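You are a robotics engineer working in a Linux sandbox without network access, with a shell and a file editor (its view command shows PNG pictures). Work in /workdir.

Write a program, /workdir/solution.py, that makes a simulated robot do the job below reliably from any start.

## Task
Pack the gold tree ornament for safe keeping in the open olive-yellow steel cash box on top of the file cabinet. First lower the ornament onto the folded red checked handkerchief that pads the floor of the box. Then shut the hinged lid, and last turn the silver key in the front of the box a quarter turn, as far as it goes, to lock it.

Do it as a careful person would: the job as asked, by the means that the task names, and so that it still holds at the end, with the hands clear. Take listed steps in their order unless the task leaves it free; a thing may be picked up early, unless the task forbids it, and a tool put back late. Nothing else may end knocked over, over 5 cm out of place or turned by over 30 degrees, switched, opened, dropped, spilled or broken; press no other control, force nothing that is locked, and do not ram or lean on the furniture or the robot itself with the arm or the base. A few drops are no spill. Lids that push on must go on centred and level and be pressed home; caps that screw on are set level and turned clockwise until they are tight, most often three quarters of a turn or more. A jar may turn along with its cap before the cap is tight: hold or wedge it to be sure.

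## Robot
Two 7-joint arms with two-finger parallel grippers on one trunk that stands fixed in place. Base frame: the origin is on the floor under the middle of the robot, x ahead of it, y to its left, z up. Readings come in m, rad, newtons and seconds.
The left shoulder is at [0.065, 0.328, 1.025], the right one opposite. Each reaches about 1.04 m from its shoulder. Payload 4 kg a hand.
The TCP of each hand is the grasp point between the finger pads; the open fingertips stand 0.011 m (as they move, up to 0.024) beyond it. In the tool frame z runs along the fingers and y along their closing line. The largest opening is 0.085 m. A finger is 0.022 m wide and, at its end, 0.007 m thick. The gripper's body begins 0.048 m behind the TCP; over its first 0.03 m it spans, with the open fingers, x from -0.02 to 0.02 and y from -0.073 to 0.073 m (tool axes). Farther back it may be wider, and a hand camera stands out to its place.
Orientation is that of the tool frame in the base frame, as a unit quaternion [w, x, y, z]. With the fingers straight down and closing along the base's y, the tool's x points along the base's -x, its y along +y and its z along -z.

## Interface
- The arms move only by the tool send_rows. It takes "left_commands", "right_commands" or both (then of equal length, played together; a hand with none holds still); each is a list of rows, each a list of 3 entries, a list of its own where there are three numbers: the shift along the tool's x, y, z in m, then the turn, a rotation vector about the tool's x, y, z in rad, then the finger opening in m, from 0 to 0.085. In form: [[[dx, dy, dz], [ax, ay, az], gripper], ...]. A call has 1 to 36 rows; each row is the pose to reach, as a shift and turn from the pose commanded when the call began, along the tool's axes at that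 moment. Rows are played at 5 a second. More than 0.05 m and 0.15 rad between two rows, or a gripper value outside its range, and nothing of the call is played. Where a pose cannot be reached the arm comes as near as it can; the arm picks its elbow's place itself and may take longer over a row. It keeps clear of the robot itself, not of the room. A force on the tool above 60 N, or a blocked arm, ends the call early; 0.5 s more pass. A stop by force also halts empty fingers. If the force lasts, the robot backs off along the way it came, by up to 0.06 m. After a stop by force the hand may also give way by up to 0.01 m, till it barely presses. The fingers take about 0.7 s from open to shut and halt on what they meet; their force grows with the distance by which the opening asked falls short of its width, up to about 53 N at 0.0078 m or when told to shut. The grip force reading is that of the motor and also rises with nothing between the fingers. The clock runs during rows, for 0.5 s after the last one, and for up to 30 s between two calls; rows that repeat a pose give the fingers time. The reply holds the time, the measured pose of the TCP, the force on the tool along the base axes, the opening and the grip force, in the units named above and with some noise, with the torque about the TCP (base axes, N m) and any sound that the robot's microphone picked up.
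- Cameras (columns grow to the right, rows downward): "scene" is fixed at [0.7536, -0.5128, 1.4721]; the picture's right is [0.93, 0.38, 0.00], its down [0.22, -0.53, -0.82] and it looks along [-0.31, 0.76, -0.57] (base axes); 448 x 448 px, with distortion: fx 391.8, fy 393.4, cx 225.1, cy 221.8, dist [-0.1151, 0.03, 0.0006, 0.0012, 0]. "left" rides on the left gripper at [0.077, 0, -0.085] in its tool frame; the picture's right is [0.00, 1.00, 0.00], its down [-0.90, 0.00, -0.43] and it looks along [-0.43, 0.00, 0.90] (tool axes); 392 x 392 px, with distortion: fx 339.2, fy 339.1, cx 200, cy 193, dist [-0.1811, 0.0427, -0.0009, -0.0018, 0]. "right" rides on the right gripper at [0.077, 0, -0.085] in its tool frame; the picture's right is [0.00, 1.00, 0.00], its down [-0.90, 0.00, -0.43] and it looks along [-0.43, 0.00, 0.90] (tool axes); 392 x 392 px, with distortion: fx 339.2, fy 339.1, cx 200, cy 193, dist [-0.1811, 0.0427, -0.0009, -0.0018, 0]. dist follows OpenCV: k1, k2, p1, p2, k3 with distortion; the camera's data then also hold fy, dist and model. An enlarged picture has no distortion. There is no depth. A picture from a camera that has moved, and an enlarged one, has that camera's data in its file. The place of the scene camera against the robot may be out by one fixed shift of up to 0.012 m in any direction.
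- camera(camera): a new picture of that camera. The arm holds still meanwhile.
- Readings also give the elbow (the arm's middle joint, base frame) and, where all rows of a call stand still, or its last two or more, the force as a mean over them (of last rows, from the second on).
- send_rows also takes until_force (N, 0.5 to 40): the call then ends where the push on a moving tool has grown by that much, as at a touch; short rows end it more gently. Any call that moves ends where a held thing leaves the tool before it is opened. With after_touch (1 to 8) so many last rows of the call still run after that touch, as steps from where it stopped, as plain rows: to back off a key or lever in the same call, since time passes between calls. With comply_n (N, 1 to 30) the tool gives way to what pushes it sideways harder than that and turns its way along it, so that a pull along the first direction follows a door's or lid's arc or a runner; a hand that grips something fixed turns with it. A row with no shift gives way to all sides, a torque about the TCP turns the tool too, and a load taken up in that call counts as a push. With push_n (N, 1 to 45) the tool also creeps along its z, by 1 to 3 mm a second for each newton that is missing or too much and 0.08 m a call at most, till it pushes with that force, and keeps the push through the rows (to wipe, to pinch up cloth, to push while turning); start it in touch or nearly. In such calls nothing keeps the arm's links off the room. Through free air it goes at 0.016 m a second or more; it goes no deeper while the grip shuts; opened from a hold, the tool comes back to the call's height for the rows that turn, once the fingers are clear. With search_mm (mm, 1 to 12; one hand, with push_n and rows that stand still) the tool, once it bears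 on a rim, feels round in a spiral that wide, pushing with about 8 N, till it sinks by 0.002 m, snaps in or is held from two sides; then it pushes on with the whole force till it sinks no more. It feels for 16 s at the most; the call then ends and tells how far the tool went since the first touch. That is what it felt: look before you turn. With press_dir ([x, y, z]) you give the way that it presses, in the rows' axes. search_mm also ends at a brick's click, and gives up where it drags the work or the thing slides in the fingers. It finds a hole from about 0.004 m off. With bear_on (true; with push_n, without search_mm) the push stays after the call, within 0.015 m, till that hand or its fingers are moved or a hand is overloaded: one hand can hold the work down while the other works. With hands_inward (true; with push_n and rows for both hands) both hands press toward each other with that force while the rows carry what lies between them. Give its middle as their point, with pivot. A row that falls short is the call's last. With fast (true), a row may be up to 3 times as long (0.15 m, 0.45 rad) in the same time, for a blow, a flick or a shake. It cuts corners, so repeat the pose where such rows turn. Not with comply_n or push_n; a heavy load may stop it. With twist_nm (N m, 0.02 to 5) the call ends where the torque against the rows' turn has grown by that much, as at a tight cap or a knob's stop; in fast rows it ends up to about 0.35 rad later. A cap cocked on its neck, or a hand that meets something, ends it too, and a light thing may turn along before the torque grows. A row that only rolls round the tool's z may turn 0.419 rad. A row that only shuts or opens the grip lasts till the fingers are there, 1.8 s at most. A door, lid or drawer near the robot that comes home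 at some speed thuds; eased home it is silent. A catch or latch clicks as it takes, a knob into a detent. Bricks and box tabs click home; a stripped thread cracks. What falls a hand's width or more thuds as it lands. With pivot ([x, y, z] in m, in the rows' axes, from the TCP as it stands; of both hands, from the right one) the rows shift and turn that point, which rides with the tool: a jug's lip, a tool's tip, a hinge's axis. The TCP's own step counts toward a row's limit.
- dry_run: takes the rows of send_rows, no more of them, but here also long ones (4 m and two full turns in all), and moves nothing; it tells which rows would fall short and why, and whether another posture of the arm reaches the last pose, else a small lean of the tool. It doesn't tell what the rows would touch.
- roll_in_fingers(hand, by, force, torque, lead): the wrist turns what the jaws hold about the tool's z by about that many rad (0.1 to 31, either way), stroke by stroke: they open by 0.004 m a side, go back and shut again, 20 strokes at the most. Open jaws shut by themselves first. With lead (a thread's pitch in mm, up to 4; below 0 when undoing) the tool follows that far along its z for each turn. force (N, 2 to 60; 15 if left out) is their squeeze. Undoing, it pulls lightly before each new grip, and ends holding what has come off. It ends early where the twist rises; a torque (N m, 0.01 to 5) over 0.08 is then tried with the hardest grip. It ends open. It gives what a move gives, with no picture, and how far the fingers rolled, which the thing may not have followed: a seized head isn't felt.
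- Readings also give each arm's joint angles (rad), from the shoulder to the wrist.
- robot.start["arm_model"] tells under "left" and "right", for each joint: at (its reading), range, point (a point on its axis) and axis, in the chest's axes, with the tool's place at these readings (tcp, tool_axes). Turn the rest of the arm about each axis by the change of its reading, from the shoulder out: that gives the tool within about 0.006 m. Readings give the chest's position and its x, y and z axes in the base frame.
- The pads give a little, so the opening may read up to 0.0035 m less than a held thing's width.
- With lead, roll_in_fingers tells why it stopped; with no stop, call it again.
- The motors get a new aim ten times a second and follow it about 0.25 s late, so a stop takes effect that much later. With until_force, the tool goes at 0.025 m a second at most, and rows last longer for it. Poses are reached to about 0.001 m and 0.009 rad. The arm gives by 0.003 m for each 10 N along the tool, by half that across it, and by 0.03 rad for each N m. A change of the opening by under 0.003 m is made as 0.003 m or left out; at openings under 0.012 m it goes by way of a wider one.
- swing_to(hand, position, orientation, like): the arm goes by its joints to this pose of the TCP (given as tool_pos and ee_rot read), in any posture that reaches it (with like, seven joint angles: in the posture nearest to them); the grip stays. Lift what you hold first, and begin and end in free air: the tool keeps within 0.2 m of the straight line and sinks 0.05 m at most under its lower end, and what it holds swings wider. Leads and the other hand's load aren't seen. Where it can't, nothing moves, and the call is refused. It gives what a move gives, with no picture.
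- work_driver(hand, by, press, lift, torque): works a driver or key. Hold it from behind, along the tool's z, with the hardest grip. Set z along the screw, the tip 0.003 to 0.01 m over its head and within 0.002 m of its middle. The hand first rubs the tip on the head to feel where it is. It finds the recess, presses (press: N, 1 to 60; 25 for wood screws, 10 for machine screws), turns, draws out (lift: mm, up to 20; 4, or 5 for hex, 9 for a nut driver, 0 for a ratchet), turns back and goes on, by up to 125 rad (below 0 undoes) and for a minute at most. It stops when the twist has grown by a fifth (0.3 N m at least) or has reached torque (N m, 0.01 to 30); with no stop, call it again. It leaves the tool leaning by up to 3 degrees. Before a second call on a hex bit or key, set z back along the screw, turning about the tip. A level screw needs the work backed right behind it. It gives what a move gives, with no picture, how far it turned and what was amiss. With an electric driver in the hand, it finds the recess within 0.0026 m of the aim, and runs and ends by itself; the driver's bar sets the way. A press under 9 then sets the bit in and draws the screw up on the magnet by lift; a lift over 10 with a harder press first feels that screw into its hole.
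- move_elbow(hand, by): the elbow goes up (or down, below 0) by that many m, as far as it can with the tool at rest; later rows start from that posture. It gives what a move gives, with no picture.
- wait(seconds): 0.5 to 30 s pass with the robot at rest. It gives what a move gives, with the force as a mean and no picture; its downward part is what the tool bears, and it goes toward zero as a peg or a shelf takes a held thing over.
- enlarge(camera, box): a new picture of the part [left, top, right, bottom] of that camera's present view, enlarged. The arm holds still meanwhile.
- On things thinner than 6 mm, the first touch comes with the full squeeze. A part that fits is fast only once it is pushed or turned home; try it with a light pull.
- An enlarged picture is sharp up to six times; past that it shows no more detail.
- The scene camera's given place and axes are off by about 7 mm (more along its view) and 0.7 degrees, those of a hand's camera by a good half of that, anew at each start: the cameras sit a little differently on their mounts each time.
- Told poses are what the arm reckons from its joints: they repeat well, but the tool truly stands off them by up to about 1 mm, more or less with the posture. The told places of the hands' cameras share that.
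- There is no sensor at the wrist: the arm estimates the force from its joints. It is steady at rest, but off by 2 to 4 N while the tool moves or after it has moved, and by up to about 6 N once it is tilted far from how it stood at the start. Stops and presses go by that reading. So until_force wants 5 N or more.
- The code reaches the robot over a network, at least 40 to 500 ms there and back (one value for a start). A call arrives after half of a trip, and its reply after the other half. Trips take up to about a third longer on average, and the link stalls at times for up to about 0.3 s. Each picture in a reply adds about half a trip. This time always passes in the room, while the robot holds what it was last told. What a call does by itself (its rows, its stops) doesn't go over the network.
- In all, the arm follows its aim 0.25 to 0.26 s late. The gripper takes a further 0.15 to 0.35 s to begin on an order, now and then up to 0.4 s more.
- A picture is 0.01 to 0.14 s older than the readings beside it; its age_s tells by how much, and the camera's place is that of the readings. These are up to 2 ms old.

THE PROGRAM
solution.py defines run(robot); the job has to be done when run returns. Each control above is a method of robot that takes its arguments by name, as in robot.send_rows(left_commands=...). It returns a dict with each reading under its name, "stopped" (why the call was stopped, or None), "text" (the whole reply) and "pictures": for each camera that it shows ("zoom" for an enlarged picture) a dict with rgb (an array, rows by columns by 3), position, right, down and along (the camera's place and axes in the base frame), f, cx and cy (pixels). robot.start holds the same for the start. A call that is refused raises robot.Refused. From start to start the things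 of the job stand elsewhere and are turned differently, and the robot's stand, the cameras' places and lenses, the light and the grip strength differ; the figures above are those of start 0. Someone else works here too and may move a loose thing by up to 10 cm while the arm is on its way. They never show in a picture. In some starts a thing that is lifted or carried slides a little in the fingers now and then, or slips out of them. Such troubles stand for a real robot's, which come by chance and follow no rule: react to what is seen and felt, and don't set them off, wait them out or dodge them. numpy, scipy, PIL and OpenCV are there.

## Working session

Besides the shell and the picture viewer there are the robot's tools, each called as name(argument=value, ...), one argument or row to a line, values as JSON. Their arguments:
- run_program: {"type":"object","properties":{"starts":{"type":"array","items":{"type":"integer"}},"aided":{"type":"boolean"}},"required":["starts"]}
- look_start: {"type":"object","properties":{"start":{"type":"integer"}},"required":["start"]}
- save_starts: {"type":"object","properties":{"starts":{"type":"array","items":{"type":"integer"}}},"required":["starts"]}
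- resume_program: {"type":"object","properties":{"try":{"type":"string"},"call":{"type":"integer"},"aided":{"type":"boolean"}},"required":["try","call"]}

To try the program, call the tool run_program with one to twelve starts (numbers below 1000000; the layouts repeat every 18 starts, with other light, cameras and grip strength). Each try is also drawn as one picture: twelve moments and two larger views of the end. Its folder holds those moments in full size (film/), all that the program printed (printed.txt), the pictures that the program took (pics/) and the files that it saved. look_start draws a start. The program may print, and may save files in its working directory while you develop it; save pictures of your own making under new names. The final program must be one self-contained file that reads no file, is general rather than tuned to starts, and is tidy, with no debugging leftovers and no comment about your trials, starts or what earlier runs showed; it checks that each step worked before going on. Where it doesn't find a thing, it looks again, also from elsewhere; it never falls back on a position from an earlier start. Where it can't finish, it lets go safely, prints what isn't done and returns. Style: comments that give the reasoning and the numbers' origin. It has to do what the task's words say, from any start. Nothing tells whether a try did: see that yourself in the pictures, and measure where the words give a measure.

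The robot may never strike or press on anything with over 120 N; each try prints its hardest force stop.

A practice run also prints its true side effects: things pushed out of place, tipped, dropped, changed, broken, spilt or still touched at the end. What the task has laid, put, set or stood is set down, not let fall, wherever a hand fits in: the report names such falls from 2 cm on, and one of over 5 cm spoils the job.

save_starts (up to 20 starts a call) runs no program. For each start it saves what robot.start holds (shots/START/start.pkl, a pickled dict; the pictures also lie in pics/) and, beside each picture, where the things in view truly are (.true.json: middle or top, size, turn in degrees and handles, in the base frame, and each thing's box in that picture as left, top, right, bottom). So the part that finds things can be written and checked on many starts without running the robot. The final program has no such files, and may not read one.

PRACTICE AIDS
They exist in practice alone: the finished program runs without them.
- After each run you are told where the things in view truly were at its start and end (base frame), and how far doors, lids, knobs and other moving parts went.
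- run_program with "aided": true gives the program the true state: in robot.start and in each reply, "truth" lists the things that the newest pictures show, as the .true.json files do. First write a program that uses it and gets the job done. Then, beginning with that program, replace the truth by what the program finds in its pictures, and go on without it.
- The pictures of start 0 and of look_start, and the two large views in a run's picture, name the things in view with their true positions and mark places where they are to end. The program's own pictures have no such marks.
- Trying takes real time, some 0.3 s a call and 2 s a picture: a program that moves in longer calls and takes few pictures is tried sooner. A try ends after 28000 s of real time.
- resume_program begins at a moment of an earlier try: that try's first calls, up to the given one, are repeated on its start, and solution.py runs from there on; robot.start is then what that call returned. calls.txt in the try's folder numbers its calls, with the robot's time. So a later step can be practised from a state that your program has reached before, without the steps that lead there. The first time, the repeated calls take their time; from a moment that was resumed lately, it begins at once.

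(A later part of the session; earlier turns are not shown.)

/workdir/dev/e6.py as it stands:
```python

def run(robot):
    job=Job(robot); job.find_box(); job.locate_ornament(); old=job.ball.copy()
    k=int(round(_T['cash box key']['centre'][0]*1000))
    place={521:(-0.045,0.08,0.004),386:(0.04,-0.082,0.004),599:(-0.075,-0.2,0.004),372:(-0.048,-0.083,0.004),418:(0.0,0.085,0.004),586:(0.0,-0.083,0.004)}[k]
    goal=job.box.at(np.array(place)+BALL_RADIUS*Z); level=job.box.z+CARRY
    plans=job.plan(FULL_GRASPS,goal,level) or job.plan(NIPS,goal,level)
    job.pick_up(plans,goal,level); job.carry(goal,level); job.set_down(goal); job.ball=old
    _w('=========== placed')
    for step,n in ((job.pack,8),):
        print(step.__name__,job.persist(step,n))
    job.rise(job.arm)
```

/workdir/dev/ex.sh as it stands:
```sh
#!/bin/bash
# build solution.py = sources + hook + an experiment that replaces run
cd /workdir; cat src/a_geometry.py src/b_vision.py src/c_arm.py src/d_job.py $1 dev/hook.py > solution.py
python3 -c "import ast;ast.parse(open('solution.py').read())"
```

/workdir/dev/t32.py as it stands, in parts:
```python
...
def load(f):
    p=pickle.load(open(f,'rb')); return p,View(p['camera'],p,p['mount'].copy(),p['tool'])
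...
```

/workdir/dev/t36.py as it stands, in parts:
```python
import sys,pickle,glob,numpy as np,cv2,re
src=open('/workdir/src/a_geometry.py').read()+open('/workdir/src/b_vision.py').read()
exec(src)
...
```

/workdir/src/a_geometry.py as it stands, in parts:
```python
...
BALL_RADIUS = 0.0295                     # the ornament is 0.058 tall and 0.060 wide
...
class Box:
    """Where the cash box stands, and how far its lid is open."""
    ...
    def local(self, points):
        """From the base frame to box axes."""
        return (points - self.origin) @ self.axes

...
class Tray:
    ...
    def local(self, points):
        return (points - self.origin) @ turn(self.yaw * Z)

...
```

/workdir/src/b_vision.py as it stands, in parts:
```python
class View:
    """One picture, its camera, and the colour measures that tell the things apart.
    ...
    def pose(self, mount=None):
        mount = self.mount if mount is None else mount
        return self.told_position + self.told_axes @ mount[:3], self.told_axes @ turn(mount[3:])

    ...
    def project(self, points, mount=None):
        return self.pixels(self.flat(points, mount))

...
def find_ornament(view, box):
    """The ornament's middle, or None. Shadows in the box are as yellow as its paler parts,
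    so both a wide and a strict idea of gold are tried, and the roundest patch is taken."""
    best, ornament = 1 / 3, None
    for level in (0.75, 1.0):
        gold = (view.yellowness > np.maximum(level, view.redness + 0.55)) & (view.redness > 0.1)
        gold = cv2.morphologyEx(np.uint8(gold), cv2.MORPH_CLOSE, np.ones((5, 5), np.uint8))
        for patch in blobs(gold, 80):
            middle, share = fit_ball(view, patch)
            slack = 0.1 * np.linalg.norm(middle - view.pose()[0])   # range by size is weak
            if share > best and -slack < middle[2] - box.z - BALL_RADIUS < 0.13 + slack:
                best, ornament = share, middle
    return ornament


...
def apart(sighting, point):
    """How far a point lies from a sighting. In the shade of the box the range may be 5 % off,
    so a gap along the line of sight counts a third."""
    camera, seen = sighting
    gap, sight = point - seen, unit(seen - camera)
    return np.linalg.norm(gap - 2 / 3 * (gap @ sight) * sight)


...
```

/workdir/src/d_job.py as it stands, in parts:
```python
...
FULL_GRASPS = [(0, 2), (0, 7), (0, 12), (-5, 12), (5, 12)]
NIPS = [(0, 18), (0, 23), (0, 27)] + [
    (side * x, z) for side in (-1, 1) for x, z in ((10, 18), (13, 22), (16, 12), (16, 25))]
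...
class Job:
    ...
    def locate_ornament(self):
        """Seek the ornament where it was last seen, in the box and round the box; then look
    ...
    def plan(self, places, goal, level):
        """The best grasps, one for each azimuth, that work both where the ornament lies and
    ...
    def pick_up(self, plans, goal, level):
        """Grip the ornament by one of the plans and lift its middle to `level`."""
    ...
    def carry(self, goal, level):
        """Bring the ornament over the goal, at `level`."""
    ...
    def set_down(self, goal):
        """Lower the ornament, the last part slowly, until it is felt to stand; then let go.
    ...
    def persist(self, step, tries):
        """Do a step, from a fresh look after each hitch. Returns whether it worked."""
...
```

run_program(
  starts=[0,2,11,5,9,13],
  aided=true,
)

```text
start 0: the program crashed; ended at 66 s after 27 calls; force stops 0; side effects: none; picture: runs/024_start0/film.png
truly, at the start (base frame, m): tree ornament middle [0.819, 0.112, 0.77], turned -135.0 degrees; folded handkerchief middle [0.593, 0.182, 0.741], turned -135.0 degrees; cash box lid middle [0.688, 0.278, 0.886], turned to 105.0 degrees (shut 0.0, open 105.0); cash box key middle [0.521, 0.111, 0.778], turned to 90.0 degrees (shut 0.0, open 90.0)
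truly, at the end (base frame, m): tree ornament middle [0.868, 0.147, 0.77], turned -135.0 degrees; folded handkerchief middle [0.593, 0.182, 0.741], turned -135.0 degrees; cash box lid middle [0.688, 0.278, 0.886], turned to 105.0 degrees (shut 0.0, open 105.0); cash box key middle [0.521, 0.111, 0.778], turned to 90.0 degrees (shut 0.0, open 90.0); clear tray middle [0.819, 0.112, 0.757], turned -45.0 degrees; writing pad middle [0.793, 0.067, 0.735], turned -45.0 degrees; cash box middle [0.593, 0.182, 0.768], turned -45.0 degrees
truly, parts that move: cash box lid turns from 0 (shut) to 105 (open) degrees: 105 at the start, 105 to 105 on the way, 105 at the end; cash box key turns from 0 (shut) to 90 (open) degrees: 90 at the start, 90 to 90 on the way, 90 at the end
Traceback (most recent call last):
  File "solution.py", line 1534, in run
    _run(_Rb(robot))
    ~~~~^^^^^^^^^^^^
  File "solution.py", line 1473, in run
    job.pick_up(plans,goal,level); job.carry(goal,level); job.set_down(goal); job.ball=old
    ~~~~~~~~~~~^^^^^^^^^^^^^^^^^^
  File "solution.py", line 1215, in pick_up
    self.check_still()
    ~~~~~~~~~~~~~~~~^^
  File "solution.py", line 1144, in check_still
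    raise Trouble("the ornament has moved")
<run_path>.Trouble: the ornament has moved

start 2: the program ran to its end; ended at 140 s after 71 calls; force stops 0; side effects: none; picture: runs/024_start2/film.png
truly, at the start (base frame, m): tree ornament middle [0.684, 0.048, 0.77], turned -135.0 degrees; folded handkerchief middle [0.457, 0.118, 0.741], turned -135.0 degrees; cash box lid middle [0.553, 0.214, 0.886], turned to 105.0 degrees (shut 0.0, open 105.0); cash box key middle [0.386, 0.047, 0.778], turned to 90.0 degrees (shut 0.0, open 90.0); cash box middle [0.457, 0.118, 0.768], turned -45.0 degrees; writing pad middle [0.658, 0.003, 0.735], turned -45.0 degrees; clear tray middle [0.684, 0.048, 0.757], turned -45.0 degrees
truly, at the end (base frame, m): tree ornament middle [0.456, 0.115, 0.775], turned -124.0 degrees; folded handkerchief middle [0.458, 0.118, 0.741], turned -135.0 degrees; cash box lid middle [0.553, 0.214, 0.886], turned to 105.0 degrees (shut 0.0, open 105.0); cash box key middle [0.386, 0.047, 0.778], turned to 90.0 degrees (shut 0.0, open 90.0); cash box middle [0.457, 0.118, 0.768], turned -45.0 degrees; clear tray middle [0.684, 0.047, 0.757], turned -45.0 degrees; writing pad middle [0.658, 0.003, 0.735], turned -45.0 degrees
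truly, parts that move: cash box lid turns from 0 (shut) to 105 (open) degrees: 105 at the start, 105 to 105 on the way, 105 at the end; cash box key turns from 0 (shut) to 90 (open) degrees: 90 at the start, 90 to 90 on the way, 90 at the end
pack True

start 11: the program ran to its end; ended at 120 s after 71 calls; force stops 0; side effects: none; picture: runs/024_start11/film.png
truly, at the start (base frame, m): tree ornament middle [0.897, 0.12, 0.77], turned -135.0 degrees; folded handkerchief middle [0.671, 0.19, 0.741], turned -135.0 degrees; cash box lid middle [0.767, 0.286, 0.886], turned to 105.0 degrees (shut 0.0, open 105.0); cash box key middle [0.599, 0.119, 0.778], turned to 90.0 degrees (shut 0.0, open 90.0)
truly, at the end (base frame, m): tree ornament middle [0.674, 0.187, 0.775], turned -134.0 degrees; folded handkerchief middle [0.671, 0.19, 0.741], turned -135.0 degrees; cash box lid middle [0.767, 0.286, 0.886], turned to 105.0 degrees (shut 0.0, open 105.0); cash box key middle [0.599, 0.119, 0.778], turned to 90.0 degrees (shut 0.0, open 90.0); cash box middle [0.671, 0.19, 0.768], turned -45.0 degrees
truly, parts that move: cash box lid turns from 0 (shut) to 105 (open) degrees: 105 at the start, 105 to 105 on the way, 105 at the end; cash box key turns from 0 (shut) to 90 (open) degrees: 90 at the start, 90 to 90 on the way, 90 at the end
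pack True

start 5: the program ran to its end; ended at 270 s after 140 calls; force stops 0; side effects: none; picture: runs/024_start5/film.png
truly, at the start (base frame, m): tree ornament middle [0.67, 0.034, 0.77], turned -135.0 degrees; folded handkerchief middle [0.444, 0.105, 0.741], turned -135.0 degrees; cash box lid middle [0.54, 0.2, 0.886], turned to 105.0 degrees (shut 0.0, open 105.0); cash box key middle [0.372, 0.033, 0.778], turned to 90.0 degrees (shut 0.0, open 90.0); cash box middle [0.444, 0.105, 0.768], turned -45.0 degrees
truly, at the end (base frame, m): tree ornament middle [0.445, 0.103, 0.775], turned 120.0 degrees; folded handkerchief middle [0.444, 0.105, 0.741], turned -135.0 degrees; cash box lid middle [0.54, 0.2, 0.886], turned to 105.0 degrees (shut 0.0, open 105.0); cash box key middle [0.372, 0.033, 0.778], turned to 90.0 degrees (shut 0.0, open 90.0); cash box middle [0.444, 0.105, 0.768], turned -45.0 degrees; clear tray middle [0.67, 0.034, 0.757], turned -45.0 degrees; writing pad middle [0.644, -0.01, 0.735], turned -45.0 degrees
truly, parts that move: cash box lid turns from 0 (shut) to 105 (open) degrees: 105 at the start, 105 to 105 on the way, 105 at the end; cash box key turns from 0 (shut) to 90 (open) degrees: 90 at the start, 90 to 90 on the way, 90 at the end
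pack: the ornament has moved
pack: the ornament has moved
pack: the ornament has moved
pack: the ornament has moved
pack True

start 9: the program ran to its end; ended at 131 s after 71 calls; force stops 0; side effects: none; picture: runs/024_start9/film.png
truly, at the start (base frame, m): tree ornament middle [0.716, 0.009, 0.77], turned -135.0 degrees; folded handkerchief middle [0.49, 0.08, 0.741], turned -135.0 degrees; cash box lid middle [0.586, 0.176, 0.886], turned to 105.0 degrees (shut 0.0, open 105.0); cash box key middle [0.418, 0.008, 0.778], turned to 90.0 degrees (shut 0.0, open 90.0)
truly, at the end (base frame, m): tree ornament middle [0.498, 0.078, 0.775], turned -161.0 degrees; folded handkerchief middle [0.49, 0.08, 0.741], turned -135.0 degrees; cash box lid middle [0.586, 0.176, 0.886], turned to 105.0 degrees (shut 0.0, open 105.0); cash box key middle [0.418, 0.008, 0.778], turned to 90.0 degrees (shut 0.0, open 90.0); cash box middle [0.49, 0.08, 0.768], turned -45.0 degrees; clear tray middle [0.716, 0.009, 0.757], turned -45.0 degrees; writing pad middle [0.69, -0.035, 0.735], turned -45.0 degrees
truly, parts that move: cash box lid turns from 0 (shut) to 105 (open) degrees: 105 at the start, 105 to 105 on the way, 105 at the end; cash box key turns from 0 (shut) to 90 (open) degrees: 90 at the start, 90 to 90 on the way, 90 at the end
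pack True

start 13: the program ran to its end; ended at 115 s after 71 calls; force stops 0; side effects: none; picture: runs/024_start13/film.png
truly, at the start (base frame, m): tree ornament middle [0.884, 0.106, 0.77], turned -135.0 degrees; folded handkerchief middle [0.658, 0.177, 0.741], turned -135.0 degrees; cash box lid middle [0.753, 0.272, 0.886], turned to 105.0 degrees (shut 0.0, open 105.0); cash box key middle [0.586, 0.105, 0.778], turned to 90.0 degrees (shut 0.0, open 90.0)
truly, at the end (base frame, m): tree ornament middle [0.662, 0.173, 0.775], turned -177.0 degrees; folded handkerchief middle [0.658, 0.177, 0.741], turned -135.0 degrees; cash box lid middle [0.753, 0.272, 0.886], turned to 105.0 degrees (shut 0.0, open 105.0); cash box key middle [0.586, 0.105, 0.778], turned to 90.0 degrees (shut 0.0, open 90.0); cash box middle [0.658, 0.177, 0.768], turned -45.0 degrees
truly, parts that move: cash box lid turns from 0 (shut) to 105 (open) degrees: 105 at the start, 105 to 105 on the way, 105 at the end; cash box key turns from 0 (shut) to 90 (open) degrees: 90 at the start, 90 to 90 on the way, 90 at the end
pack True
```

```bash
cd /workdir && for s in 5 2 9 13 11; do echo "--- $s"; sed -n '/=====/,$p' runs/024_start$s/log.txt | grep -v '^   send\|^   swing\|^shares\|^refit' | cut -c1-120 | awk '/pic/{p=$2;next} {print p, $0}'; done
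```

```text
--- 5
 =========== placed
16_left ball [0.4684 -0.0001 0.8208] ERR [1.4, -13.1, 54.8]
16_left ball [0.4681 0.0123 0.7638] ERR [1.1, -0.7, -2.2]
17_scene TROUBLE the ornament has moved
20_left ball [0.4692 0.0008 0.8230] ERR [2.2, -12.2, 57.0]
20_left ball [0.4723 0.0188 0.7498] ERR [5.3, 5.8, -16.2]
21_scene TROUBLE the ornament has moved
24_left ball [0.4681 -0.0000 0.8199] ERR [1.1, -13.0, 53.9]
24_left ball [0.4700 0.0150 0.7580] ERR [3.0, 2.0, -8.0]
25_scene TROUBLE the ornament has moved
28_left ball [0.4649 0.0152 0.7467] ERR [-2.1, 2.2, -19.3]
28_left ball [0.4721 0.0183 0.7503] ERR [5.1, 5.3, -15.7]
29_scene tray None
29_scene ball [0.4676 0.0149 0.7583] ERR [0.6, 1.9, -7.7]
29_scene plans 4 (0.360 (30 15 5 12 -78 -71)) (0.277 (30 0 5 12 -98 -71))
29_scene plans 5 (0.458 (25 0 5 12 -93 -86)) (0.438 (25 7 5 12 -88 -86))
29_scene plans 5 (0.861 (30 15 10 18 -78 -71)) (0.939 (30 0 13 22 -88 -71))
30_left ball [0.4547 0.0164 0.8115] ERR [-12.3, 3.4, 45.5]
30_left TROUBLE the ornament has moved
33_left ball [0.4646 0.0150 0.7473] ERR [-2.4, 2.0, -18.7]
33_left ball [0.4717 0.0181 0.7501] ERR [4.7, 5.1, -15.9]
34_scene tray None
34_scene ball [0.4673 0.0149 0.7582] ERR [0.3, 1.9, -7.8]
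34_scene plans 4 (0.383 (30 15 5 12 -78 -71)) (0.286 (30 0 5 12 -98 -71))
34_scene plans 5 (0.468 (25 0 5 12 -93 -86)) (0.447 (25 7 5 12 -88 -86))
34_scene plans 5 (0.882 (30 15 10 18 -78 -71)) (0.936 (30 0 13 22 -88 -71))
35_left ball [0.4680 0.0117 0.7569] ERR [1.0, -1.3, -9.1]
36_left ball [0.4672 0.0127 0.7601] ERR [0.2, -0.3, -5.9]
37_left ball [0.4669 0.0129 0.7620] ERR [-0.1, -0.1, -4.0]
37_left ball [0.4671 0.0131 0.7610] ERR [0.1, 0.1, -5.0]
37_left       TRUE ball [0.467,0.013,0.793] tilt 0 hinge [0.508,0.168,0.803] [-0.71,0.71] lid 105.0 key 90.0
37_left       TRUE ball [0.444,0.101,0.794] tilt 1 hinge [0.508,0.168,0.803] [-0.71,0.71] lid 105.0 key 90.0
37_left       TRUE ball [0.443,0.102,0.794] tilt 1 hinge [0.508,0.168,0.803] [-0.71,0.71] lid 105.0 key 90.0
37_left       TRUE ball [0.444,0.101,0.791] tilt 1 hinge [0.508,0.168,0.803] [-0.71,0.71] lid 105.0 key 90.0
37_left       TRUE ball [0.444,0.102,0.774] tilt 0 hinge [0.508,0.168,0.803] [-0.71,0.71] lid 105.0 key 90.0
37_left lowered [0.0003 0.0003 -0.0073]
37_left       TRUE ball [0.444,0.102,0.775] tilt 0 hinge [0.508,0.168,0.803] [-0.71,0.71] lid 105.0 key 90.0
40_left ball [0.4401 0.1034 0.7661] ERR [-3.9, 1.4, -8.9]
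40_left ball [0.4447 0.1054 0.7680] ERR [0.7, 3.4, -7.0]
41_scene tray None
41_scene ball [0.4429 0.1029 0.7728] ERR [-1.1, 0.9, -2.2]
41_scene plans 5 (1.000 (0 0 0 2 -31 -31)) (1.000 (0 0 0 2 -21 -21))
42_left ball [0.4422 0.1020 0.7749] ERR [-1.8, -0.0, -0.1]
43_left ball [0.4423 0.1023 0.7740] ERR [-1.7, 0.3, -1.0]
44_left ball [0.4429 0.1021 0.7742] ERR [-1.1, 0.1, -0.8]
44_left ball [0.4425 0.1023 0.7739] ERR [-1.5, 0.3, -1.1]
44_left       TRUE ball [0.443,0.102,0.849] tilt 0 hinge [0.508,0.168,0.803] [-0.71,0.71] lid 105.0 key 90.0
46_scene       TRUE ball [0.446,0.103,0.849] tilt 0 hinge [0.508,0.168,0.803] [-0.71,0.71] lid 105.0 key 90.0
48_scene       TRUE ball [0.446,0.104,0.786] tilt 0 hinge [0.508,0.168,0.803] [-0.71,0.71] lid 105.0 key 90.0
48_scene       TRUE ball [0.445,0.103,0.774] tilt 0 hinge [0.508,0.168,0.803] [-0.71,0.71] lid 105.0 key 90.0
48_scene lowered [-0.0009 0.0004 -0.0015]
48_scene       TRUE ball [0.445,0.103,0.775] tilt 0 hinge [0.508,0.168,0.803] [-0.71,0.71] lid 105.0 key 90.0
50_scene ball [0.4415 0.1049 0.7675] ERR [-3.5, 1.9, -7.5]
--- 2
 =========== placed
16_left ball [0.5414 0.0914 0.7516] ERR [-2.6, 1.4, -14.4]
16_left ball [0.5484 0.0955 0.7517] ERR [4.4, 5.5, -14.3]
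17_scene tray None
17_scene ball [0.5439 0.0918 0.7608] ERR [-0.1, 1.8, -5.2]
17_scene plans 5 (0.754 (30 0 5 12 -7 11)) (0.675 (30 15 5 12 3 21))
18_left ball [0.5438 0.0902 0.7587] ERR [-0.2, 0.2, -7.3]
19_left ball [0.5434 0.0900 0.7606] ERR [-0.6, 0.0, -5.4]
20_left ball [0.5427 0.0901 0.7642] ERR [-1.3, 0.1, -1.8]
20_left ball [0.5429 0.0903 0.7632] ERR [-1.1, 0.3, -2.8]
20_left       TRUE ball [0.544,0.09,0.851] tilt 0 hinge [0.521,0.182,0.803] [-0.71,0.71] lid 105.0 key 90.0
22_scene       TRUE ball [0.457,0.115,0.853] tilt 0 hinge [0.521,0.182,0.803] [-0.71,0.71] lid 105.0 key 90.0
24_scene       TRUE ball [0.457,0.116,0.853] tilt 0 hinge [0.521,0.182,0.803] [-0.71,0.71] lid 105.0 key 90.0
24_scene       TRUE ball [0.456,0.116,0.79] tilt 0 hinge [0.521,0.182,0.803] [-0.71,0.71] lid 105.0 key 90.0
24_scene       TRUE ball [0.456,0.115,0.774] tilt 0 hinge [0.521,0.182,0.803] [-0.71,0.71] lid 105.0 key 90.0
24_scene lowered [-0.0004 -0.0008 -0.0058]
24_scene       TRUE ball [0.456,0.115,0.775] tilt 0 hinge [0.521,0.182,0.803] [-0.71,0.71] lid 105.0 key 90.0
26_scene ball [0.4508 0.1176 0.7653] ERR [-5.2, 2.6, -9.7]
--- 9
 =========== placed
16_left ball [0.4242 0.1455 0.7505] ERR [-6.8, 3.5, -15.5]
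16_left ball [0.4294 0.1491 0.7521] ERR [-1.6, 7.1, -13.9]
17_scene tray None
17_scene ball [0.4283 0.1452 0.7585] ERR [-2.7, 3.2, -7.5]
17_scene plans 5 (1.000 (0 0 0 7 -47 -51)) (1.000 (0 15 0 7 -27 -31))
18_left ball [0.4288 0.1440 0.7615] ERR [-2.2, 2.0, -4.5]
19_left ball [0.4296 0.1436 0.7638] ERR [-1.4, 1.6, -2.2]
20_left ball [0.4294 0.1431 0.7647] ERR [-1.6, 1.1, -1.3]
20_left ball [0.4291 0.1437 0.7635] ERR [-1.9, 1.7, -2.5]
20_left       TRUE ball [0.431,0.143,0.766] tilt 0 hinge [0.554,0.144,0.803] [-0.71,0.71] lid 105.0 key 90.0
20_left       TRUE ball [0.431,0.142,0.852] tilt 5 hinge [0.554,0.144,0.803] [-0.71,0.71] lid 105.0 key 90.0
22_scene       TRUE ball [0.492,0.077,0.854] tilt 10 hinge [0.554,0.144,0.803] [-0.71,0.71] lid 105.0 key 90.0
24_scene       TRUE ball [0.494,0.074,0.854] tilt 10 hinge [0.554,0.144,0.803] [-0.71,0.71] lid 105.0 key 90.0
24_scene       TRUE ball [0.494,0.075,0.791] tilt 10 hinge [0.554,0.144,0.803] [-0.71,0.71] lid 105.0 key 90.0
24_scene       TRUE ball [0.494,0.074,0.776] tilt 10 hinge [0.554,0.144,0.803] [-0.71,0.71] lid 105.0 key 90.0
24_scene lowered [-0.0000 -0.0004 -0.0050]
24_scene       TRUE ball [0.498,0.078,0.775] tilt 0 hinge [0.554,0.144,0.803] [-0.71,0.71] lid 105.0 key 90.0
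26_scene ball [0.4941 0.0806 0.7647] ERR [-3.9, 2.6, -10.3]
--- 13
 =========== placed
16_left ball [0.7184 0.1136 0.7476] ERR [3.4, -2.4, -18.4]
16_left ball [0.7201 0.1190 0.7534] ERR [5.1, 3.0, -12.6]
17_scene tray None
17_scene ball [0.7167 0.1160 0.7584] ERR [1.7, 0.0, -7.6]
17_scene plans 5 (1.000 (0 0 0 7 -38 -35)) (1.000 (0 0 0 7 -48 -45))
18_left ball [0.7141 0.1161 0.7655] ERR [-0.9, 0.1, -0.5]
19_left ball [0.7141 0.1165 0.7656] ERR [-0.9, 0.5, -0.4]
20_left ball [0.7152 0.1150 0.7661] ERR [0.2, -1.0, 0.1]
20_left ball [0.7142 0.1160 0.7648] ERR [-0.8, -0.0, -1.2]
20_left       TRUE ball [0.716,0.116,0.848] tilt 0 hinge [0.721,0.241,0.803] [-0.71,0.71] lid 105.0 key 90.0
22_scene       TRUE ball [0.659,0.174,0.848] tilt 0 hinge [0.721,0.241,0.803] [-0.71,0.71] lid 105.0 key 90.0
24_scene       TRUE ball [0.661,0.172,0.848] tilt 0 hinge [0.721,0.241,0.803] [-0.71,0.71] lid 105.0 key 90.0
24_scene       TRUE ball [0.662,0.173,0.785] tilt 1 hinge [0.721,0.241,0.803] [-0.71,0.71] lid 105.0 key 90.0
24_scene       TRUE ball [0.662,0.173,0.774] tilt 0 hinge [0.721,0.241,0.803] [-0.71,0.71] lid 105.0 key 90.0
24_scene lowered [0.0003 0.0004 -0.0010]
24_scene       TRUE ball [0.662,0.173,0.775] tilt 0 hinge [0.721,0.241,0.803] [-0.71,0.71] lid 105.0 key 90.0
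26_scene ball [0.6608 0.1720 0.7620] ERR [-1.2, -1.0, -13.0]
--- 11
 =========== placed
16_left ball [0.7610 -0.0060 0.7547] ERR [1.0, -2.0, -11.3]
16_left ball [0.7603 -0.0042 0.7619] ERR [0.3, -0.2, -4.1]
17_scene tray tray [0.8929 0.1170] 45
17_scene ball [0.7599 -0.0047 0.7619] ERR [-0.1, -0.7, -4.1]
17_scene plans 5 (1.000 (20 0 0 2 -25 -23)) (1.000 (20 0 0 2 -35 -33))
18_left ball [0.7586 -0.0041 0.7571] ERR [-1.4, -0.1, -8.9]
19_left ball [0.7585 -0.0039 0.7611] ERR [-1.5, 0.1, -4.9]
20_left ball [0.7593 -0.0042 0.7655] ERR [-0.7, -0.2, -0.5]
20_left ball [0.7588 -0.0041 0.7637] ERR [-1.2, -0.1, -2.3]
20_left       TRUE ball [0.76,-0.005,0.766] tilt 0 hinge [0.735,0.254,0.803] [-0.71,0.71] lid 105.0 key 90.0
20_left       TRUE ball [0.76,-0.005,0.847] tilt 0 hinge [0.735,0.254,0.803] [-0.71,0.71] lid 105.0 key 90.0
22_scene       TRUE ball [0.675,0.187,0.847] tilt 1 hinge [0.735,0.254,0.803] [-0.71,0.71] lid 105.0 key 90.0
24_scene       TRUE ball [0.673,0.188,0.848] tilt 1 hinge [0.735,0.254,0.803] [-0.71,0.71] lid 105.0 key 90.0
24_scene       TRUE ball [0.673,0.188,0.786] tilt 1 hinge [0.735,0.254,0.803] [-0.71,0.71] lid 105.0 key 90.0
24_scene       TRUE ball [0.674,0.187,0.774] tilt 1 hinge [0.735,0.254,0.803] [-0.71,0.71] lid 105.0 key 90.0
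24_scene lowered [0.0005 0.0001 -0.0015]
24_scene       TRUE ball [0.674,0.187,0.775] tilt 0 hinge [0.735,0.254,0.803] [-0.71,0.71] lid 105.0 key 90.0
26_scene ball [0.6730 0.1862 0.7587] ERR [-1.0, -0.8, -16.3]
```

```bash
cd /workdir && cat > dev/t37.py <<'E'
import sys,pickle,numpy as np,cv2
exec(open('/workdir/src/a_geometry.py').read()+open('/workdir/src/b_vision.py').read())
out=[]
for f in sys.argv[2:]:
    p=pickle.load(open(f,'rb')); v=View(p['camera'],p,p['mount'],p['tool']); box=Box(*p['box'])
    t=np.array(p['truth']['tree ornament']['centre']); c=v.project(t)[0]; r=0.03*v.focal[0]/np.linalg.norm(t-v.pose()[0])
    m=find_ornament(v,box); M=np.float32([[1.8*r/150,0,c[0]-1.8*r],[0,1.8*r/150,c[1]-1.8*r]])
    w=lambda im:cv2.warpAffine(im,M,(300,300),flags=cv2.WARP_INVERSE_MAP|cv2.INTER_CUBIC)
    im=w(p['rgb']).copy()
    if m is not None:
        c2=(v.project(m)[0]-M[:,2])/M[0,0]; r2=BALL_RADIUS*v.focal[0]/np.linalg.norm(m-v.pose()[0])/M[0,0]
        cv2.circle(im,(int(c2[0]),int(c2[1])),int(r2),(0,255,255),1)
    g=lambda a,lo,hi:np.repeat(np.uint8(np.clip((w(a)-lo)/(hi-lo),0,1)*255)[...,None],3,2)
    out.append(np.vstack([im,g(v.yellowness,0,2),g(v.blue,0,120),g(v.redness,0,0.6)]))
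cv2.imwrite(sys.argv[1],np.hstack(out)[...,::-1])
E
R=runs/024_start5; python3 dev/t37.py /tmp/b.png $R/15_left.pkl $R/16_left.pkl $R/27_left.pkl $R/30_left.pkl runs/024_start13/15_left.pkl
```

```text
(no output)
```

View /tmp/b.png

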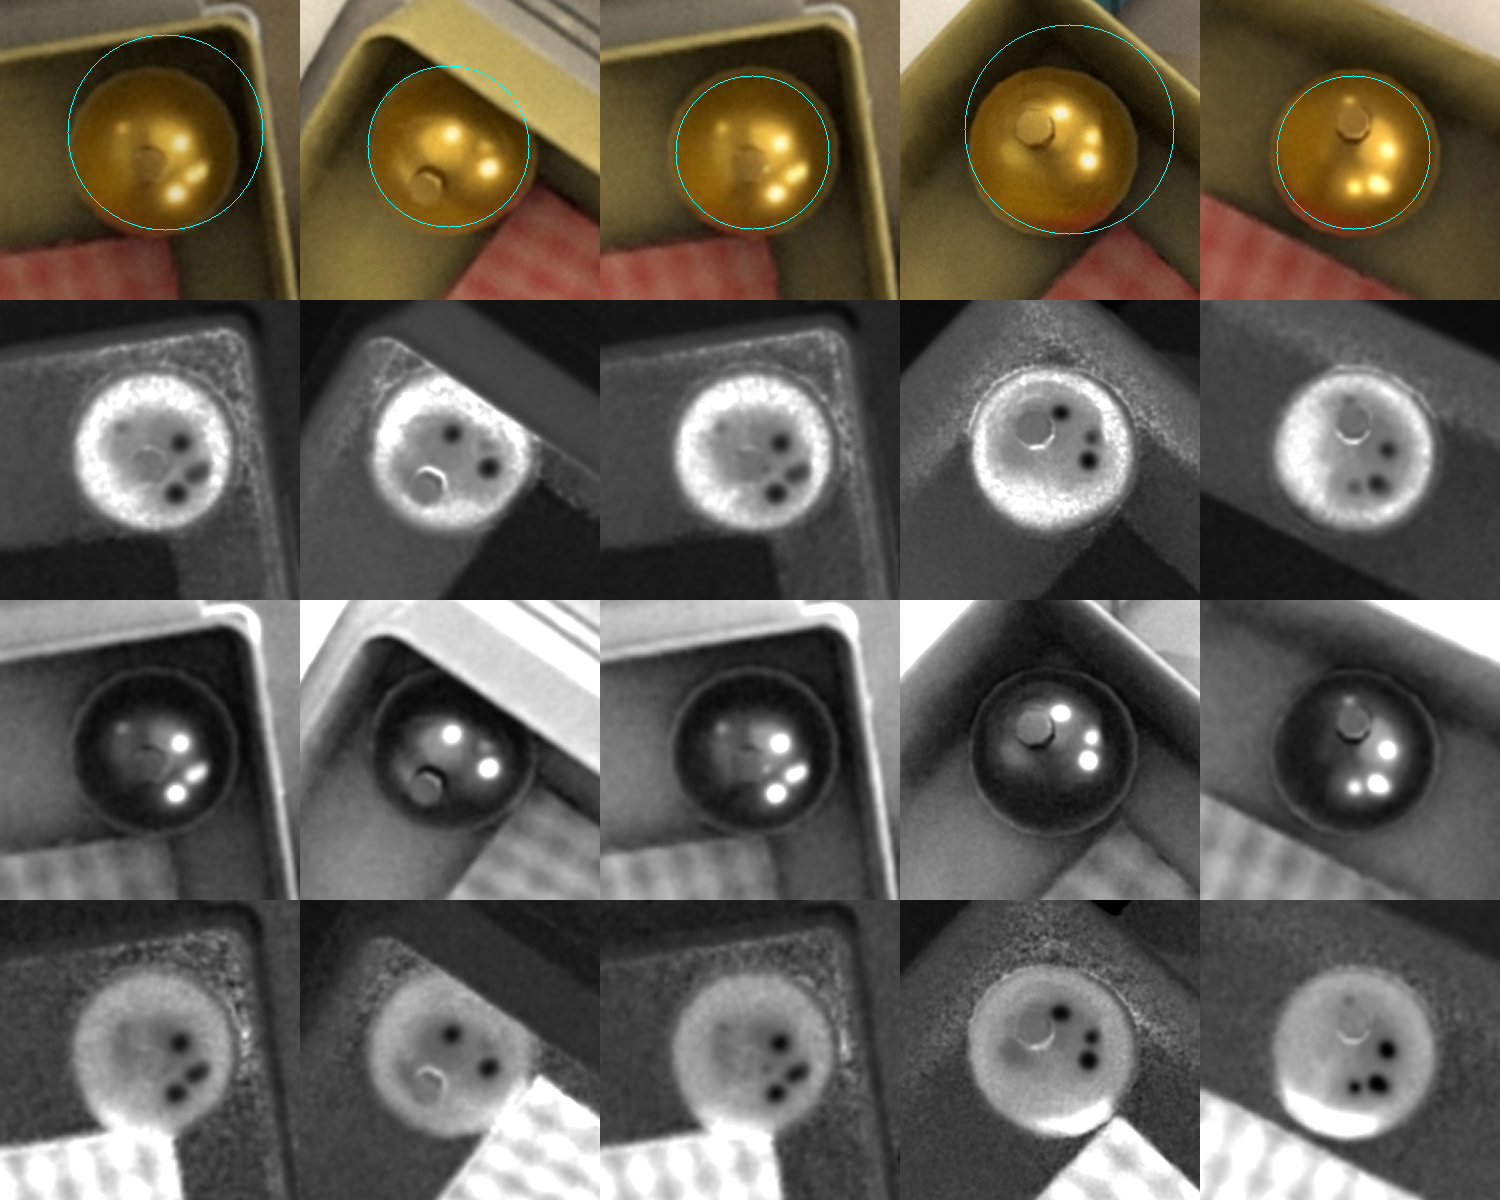

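```bash
cd /workdir && cat > dev/t38.py <<'E'
import sys,pickle,glob,numpy as np,cv2,re
from multiprocessing import Pool
src=open('/workdir/src/a_geometry.py').read()+open('/workdir/src/b_vision.py').read()
V={'now':src,
 'three':src.replace('for level in (0.75, 1.0):','for level in (0.75, 1.0, 1.35):'),
 'three13':src.replace('for level in (0.75, 1.0):','for level in (0.75, 1.0, 1.5):'),
 'red':src.replace('(view.redness > 0.1)\n','(view.redness > 0.1) & (view.bright > 40)\n'),
}
G={}
for k,s in V.items(): G[k]={}; exec(s,G[k])
def one(f):
    p=pickle.load(open(f,'rb'))
    if p['camera']=='scene' or p['box'] is None or p['step'] not in('look_at','pick_up') or p['truth']['cash box lid']['now']<90 or 'tree ornament' not in p['truth']: return None
    t=np.array(p['truth']['tree ornament']['centre']); r={}
    for k,g in G.items():
        v=g['View'](p['camera'],p,p['mount'].copy(),p['tool']); box=g['Box'](*p['box'])
        px=v.project(t)[0]
        if px.min()<30 or px.max()>360: return None
        m=g['find_ornament'](v,box); r[k]=np.nan if m is None else g['apart']((v.pose()[0],m),t)
    return f,abs(box.local(t)[1])<0.125,r
fs=sorted(glob.glob('runs/02[234]*/*.pkl')+glob.glob('runs/01[79]*/*.pkl')); fs=[f for f in fs if int(f.split('/')[2][:2])>7]
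with Pool(6) as P: R=[r for r in P.map(one,fs) if r]
for ib in (False,True):
    for k in V:
        e=np.array([r[2][k] for r in R if r[1]==ib])*1e3
        print(ib,k,len(e),'miss',np.isnan(e).sum(),'med %.1f 95%% %.1f max %.1f >8: %d'%(np.nanmedian(e),np.nanpercentile(e,95),np.nanmax(e),(e>8).sum()))
for r in R:
    if any(not(x<0.009) for x in r[2].values()): print(r[0],{k:round(x*1e3,1) for k,x in r[2].items()})
E
python3 dev/t38.py 2>&1 | sed 's/np.float64//g'
```

```text
False now 318 miss 2 med 1.2 95% 2.6 max 4.2 >8: 0
False three 318 miss 2 med 1.2 95% 2.6 max 4.2 >8: 0
False three13 318 miss 2 med 1.2 95% 2.6 max 4.2 >8: 0
False red 318 miss 2 med 1.2 95% 2.6 max 4.2 >8: 0
True now 133 miss 0 med 5.1 95% 6.9 max 21.2 >8: 4
True three 133 miss 0 med 5.1 95% 6.6 max 7.6 >8: 0
True three13 133 miss 0 med 5.1 95% 6.6 max 7.7 >8: 0
True red 133 miss 0 med 5.1 95% 6.6 max 7.7 >8: 0
runs/022_start36/17_left.pkl {'now': nan, 'three': nan, 'three13': nan, 'red': nan}
runs/022_start36/30_left.pkl {'now': nan, 'three': nan, 'three13': nan, 'red': nan}
runs/024_start5/15_left.pkl {'now': (20.4), 'three': (6.6), 'three13': (6.6), 'red': (6.6)}
runs/024_start5/19_left.pkl {'now': (21.2), 'three': (6.6), 'three13': (6.6), 'red': (6.6)}
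runs/024_start5/23_left.pkl {'now': (20.2), 'three': (6.7), 'three13': (6.7), 'red': (6.7)}
runs/024_start5/30_left.pkl {'now': (18.5), 'three': (3.2), 'three13': (3.2), 'red': (3.2)}
```

```bash
cd /workdir && python3 - <<'E'
def sub(f,old,new):
    s=open(f).read(); assert s.count(old)==1,(f,old,s.count(old)); open(f,'w').write(s.replace(old,new))
sub('src/b_vision.py','for level in (0.75, 1.0):','for level in (0.75, 1.0, 1.35):')
sub('src/b_vision.py','so both a wide and a strict idea of gold are tried, and the roundest patch is taken.','so wider and stricter ideas of gold are tried, and the roundest patch is taken.')
sub('src/b_vision.py','counts a third."""','counts a fifth."""')
sub('src/b_vision.py','gap - 2 / 3 * (gap @ sight)','gap - 0.8 * (gap @ sight)')
E
python3 - <<'E'
s=open('/workdir/dev/e6.py').read()
s=s.replace("""    plans=job.plan(FULL_GRASPS,goal,level) or job.plan(NIPS,goal,level)
    job.pick_up(plans,goal,level); job.carry(goal,level); job.set_down(goal); job.ball=old
""","""    def misplace():
        job.locate_ornament(); plans=job.plan(FULL_GRASPS,goal,level) or job.plan(NIPS,goal,level)
        job.pick_up(plans,goal,level); job.carry(goal,level); job.set_down(goal); job.ball=old
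    job.persist(misplace,3)
""").replace("599:(-0.075,-0.2,0.004)","599:(-0.045,0.08,0.004)").replace("586:(0.0,-0.083,0.004)","586:(0.045,0.08,0.004)").replace("418:(0.0,0.085,0.004)","418:(-0.02,-0.172,0.004)")
open('/workdir/dev/e6.py','w').write(s)
E
dev/ex.sh dev/e6.py
```

```text
(no output)
```

run_program(
  starts=[0,11,5,9,13],
  aided=true,
)

```text
start 0: the program ran to its end; ended at 157 s after 82 calls; force stops 0; side effects: none; picture: runs/025_start0/film.png
truly, at the start (base frame, m): tree ornament middle [0.819, 0.112, 0.77], turned -135.0 degrees; folded handkerchief middle [0.593, 0.182, 0.741], turned -135.0 degrees; cash box lid middle [0.688, 0.278, 0.886], turned to 105.0 degrees (shut 0.0, open 105.0); cash box key middle [0.521, 0.111, 0.778], turned to 90.0 degrees (shut 0.0, open 90.0)
truly, at the end (base frame, m): tree ornament middle [0.594, 0.181, 0.775], turned -63.0 degrees; folded handkerchief middle [0.593, 0.182, 0.741], turned -135.0 degrees; cash box lid middle [0.688, 0.278, 0.886], turned to 105.0 degrees (shut 0.0, open 105.0); cash box key middle [0.521, 0.111, 0.778], turned to 90.0 degrees (shut 0.0, open 90.0); cash box middle [0.592, 0.182, 0.768], turned -45.0 degrees; clear tray middle [0.819, 0.112, 0.757], turned -45.0 degrees; writing pad middle [0.793, 0.067, 0.735], turned -45.0 degrees
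truly, parts that move: cash box lid turns from 0 (shut) to 105 (open) degrees: 105 at the start, 105 to 105 on the way, 105 at the end; cash box key turns from 0 (shut) to 90 (open) degrees: 90 at the start, 90 to 90 on the way, 90 at the end
pack True

start 11: the program ran to its end; ended at 198 s after 99 calls; force stops 0; side effects: none; picture: runs/025_start11/film.png
truly, at the start (base frame, m): tree ornament middle [0.897, 0.12, 0.77], turned -135.0 degrees; folded handkerchief middle [0.671, 0.19, 0.741], turned -135.0 degrees; cash box lid middle [0.767, 0.286, 0.886], turned to 105.0 degrees (shut 0.0, open 105.0); cash box key middle [0.599, 0.119, 0.778], turned to 90.0 degrees (shut 0.0, open 90.0)
truly, at the end (base frame, m): tree ornament middle [0.677, 0.184, 0.775], turned -11.0 degrees; folded handkerchief middle [0.677, 0.187, 0.741], turned -132.0 degrees; cash box lid middle [0.767, 0.286, 0.886], turned to 105.0 degrees (shut 0.0, open 105.0); cash box key middle [0.599, 0.119, 0.778], turned to 90.0 degrees (shut 0.0, open 90.0); cash box middle [0.671, 0.19, 0.768], turned -45.0 degrees
truly, parts that move: cash box lid turns from 0 (shut) to 105 (open) degrees: 105 at the start, 105 to 105 on the way, 105 at the end; cash box key turns from 0 (shut) to 90 (open) degrees: 90 at the start, 90 to 90 on the way, 90 at the end
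pack: stopped in row 3 (left hand): the held thing left the tool
pack True

start 5: the program ran to its end; ended at 209 s after 103 calls; force stops 0; side effects: none; picture: runs/025_start5/film.png
truly, at the start (base frame, m): tree ornament middle [0.67, 0.034, 0.77], turned -135.0 degrees; folded handkerchief middle [0.444, 0.105, 0.741], turned -135.0 degrees; cash box lid middle [0.54, 0.2, 0.886], turned to 105.0 degrees (shut 0.0, open 105.0); cash box key middle [0.372, 0.033, 0.778], turned to 90.0 degrees (shut 0.0, open 90.0); cash box middle [0.444, 0.105, 0.768], turned -45.0 degrees
truly, at the end (base frame, m): tree ornament middle [0.446, 0.103, 0.775], turned -105.0 degrees; folded handkerchief middle [0.444, 0.105, 0.741], turned -135.0 degrees; cash box lid middle [0.54, 0.2, 0.886], turned to 105.0 degrees (shut 0.0, open 105.0); cash box key middle [0.372, 0.033, 0.778], turned to 90.0 degrees (shut 0.0, open 90.0); cash box middle [0.444, 0.105, 0.768], turned -45.0 degrees; clear tray middle [0.67, 0.034, 0.757], turned -45.0 degrees; writing pad middle [0.644, -0.01, 0.735], turned -45.0 degrees
truly, parts that move: cash box lid turns from 0 (shut) to 105 (open) degrees: 105 at the start, 105 to 105 on the way, 105 at the end; cash box key turns from 0 (shut) to 90 (open) degrees: 90 at the start, 90 to 90 on the way, 90 at the end
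pack True

start 9: the program ran to its end; ended at 153 s after 82 calls; force stops 0; side effects: none; picture: runs/025_start9/film.png
truly, at the start (base frame, m): tree ornament middle [0.716, 0.009, 0.77], turned -135.0 degrees; folded handkerchief middle [0.49, 0.08, 0.741], turned -135.0 degrees; cash box lid middle [0.586, 0.176, 0.886], turned to 105.0 degrees (shut 0.0, open 105.0); cash box key middle [0.418, 0.008, 0.778], turned to 90.0 degrees (shut 0.0, open 90.0)
truly, at the end (base frame, m): tree ornament middle [0.491, 0.077, 0.775], turned -110.0 degrees; folded handkerchief middle [0.49, 0.08, 0.741], turned -135.0 degrees; cash box lid middle [0.586, 0.176, 0.886], turned to 105.0 degrees (shut 0.0, open 105.0); cash box key middle [0.418, 0.008, 0.778], turned to 90.0 degrees (shut 0.0, open 90.0); cash box middle [0.49, 0.08, 0.768], turned -45.0 degrees; clear tray middle [0.716, 0.009, 0.757], turned -45.0 degrees; writing pad middle [0.69, -0.035, 0.735], turned -45.0 degrees
truly, parts that move: cash box lid turns from 0 (shut) to 105 (open) degrees: 105 at the start, 105 to 105 on the way, 105 at the end; cash box key turns from 0 (shut) to 90 (open) degrees: 90 at the start, 90 to 90 on the way, 90 at the end
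pack True

start 13: the program ran to its end; ended at 190 s after 103 calls; force stops 0; side effects: none; picture: runs/025_start13/film.png
truly, at the start (base frame, m): tree ornament middle [0.884, 0.106, 0.77], turned -135.0 degrees; folded handkerchief middle [0.658, 0.177, 0.741], turned -135.0 degrees; cash box lid middle [0.753, 0.272, 0.886], turned to 105.0 degrees (shut 0.0, open 105.0); cash box key middle [0.586, 0.105, 0.778], turned to 90.0 degrees (shut 0.0, open 90.0)
truly, at the end (base frame, m): tree ornament middle [0.66, 0.175, 0.775], turned -96.0 degrees; folded handkerchief middle [0.658, 0.178, 0.741], turned -135.0 degrees; cash box lid middle [0.753, 0.272, 0.886], turned to 105.0 degrees (shut 0.0, open 105.0); cash box key middle [0.586, 0.105, 0.778], turned to 90.0 degrees (shut 0.0, open 90.0); cash box middle [0.658, 0.177, 0.768], turned -45.0 degrees
truly, parts that move: cash box lid turns from 0 (shut) to 105 (open) degrees: 105 at the start, 105 to 105 on the way, 105 at the end; cash box key turns from 0 (shut) to 90 (open) degrees: 90 at the start, 90 to 90 on the way, 90 at the end
pack True
```

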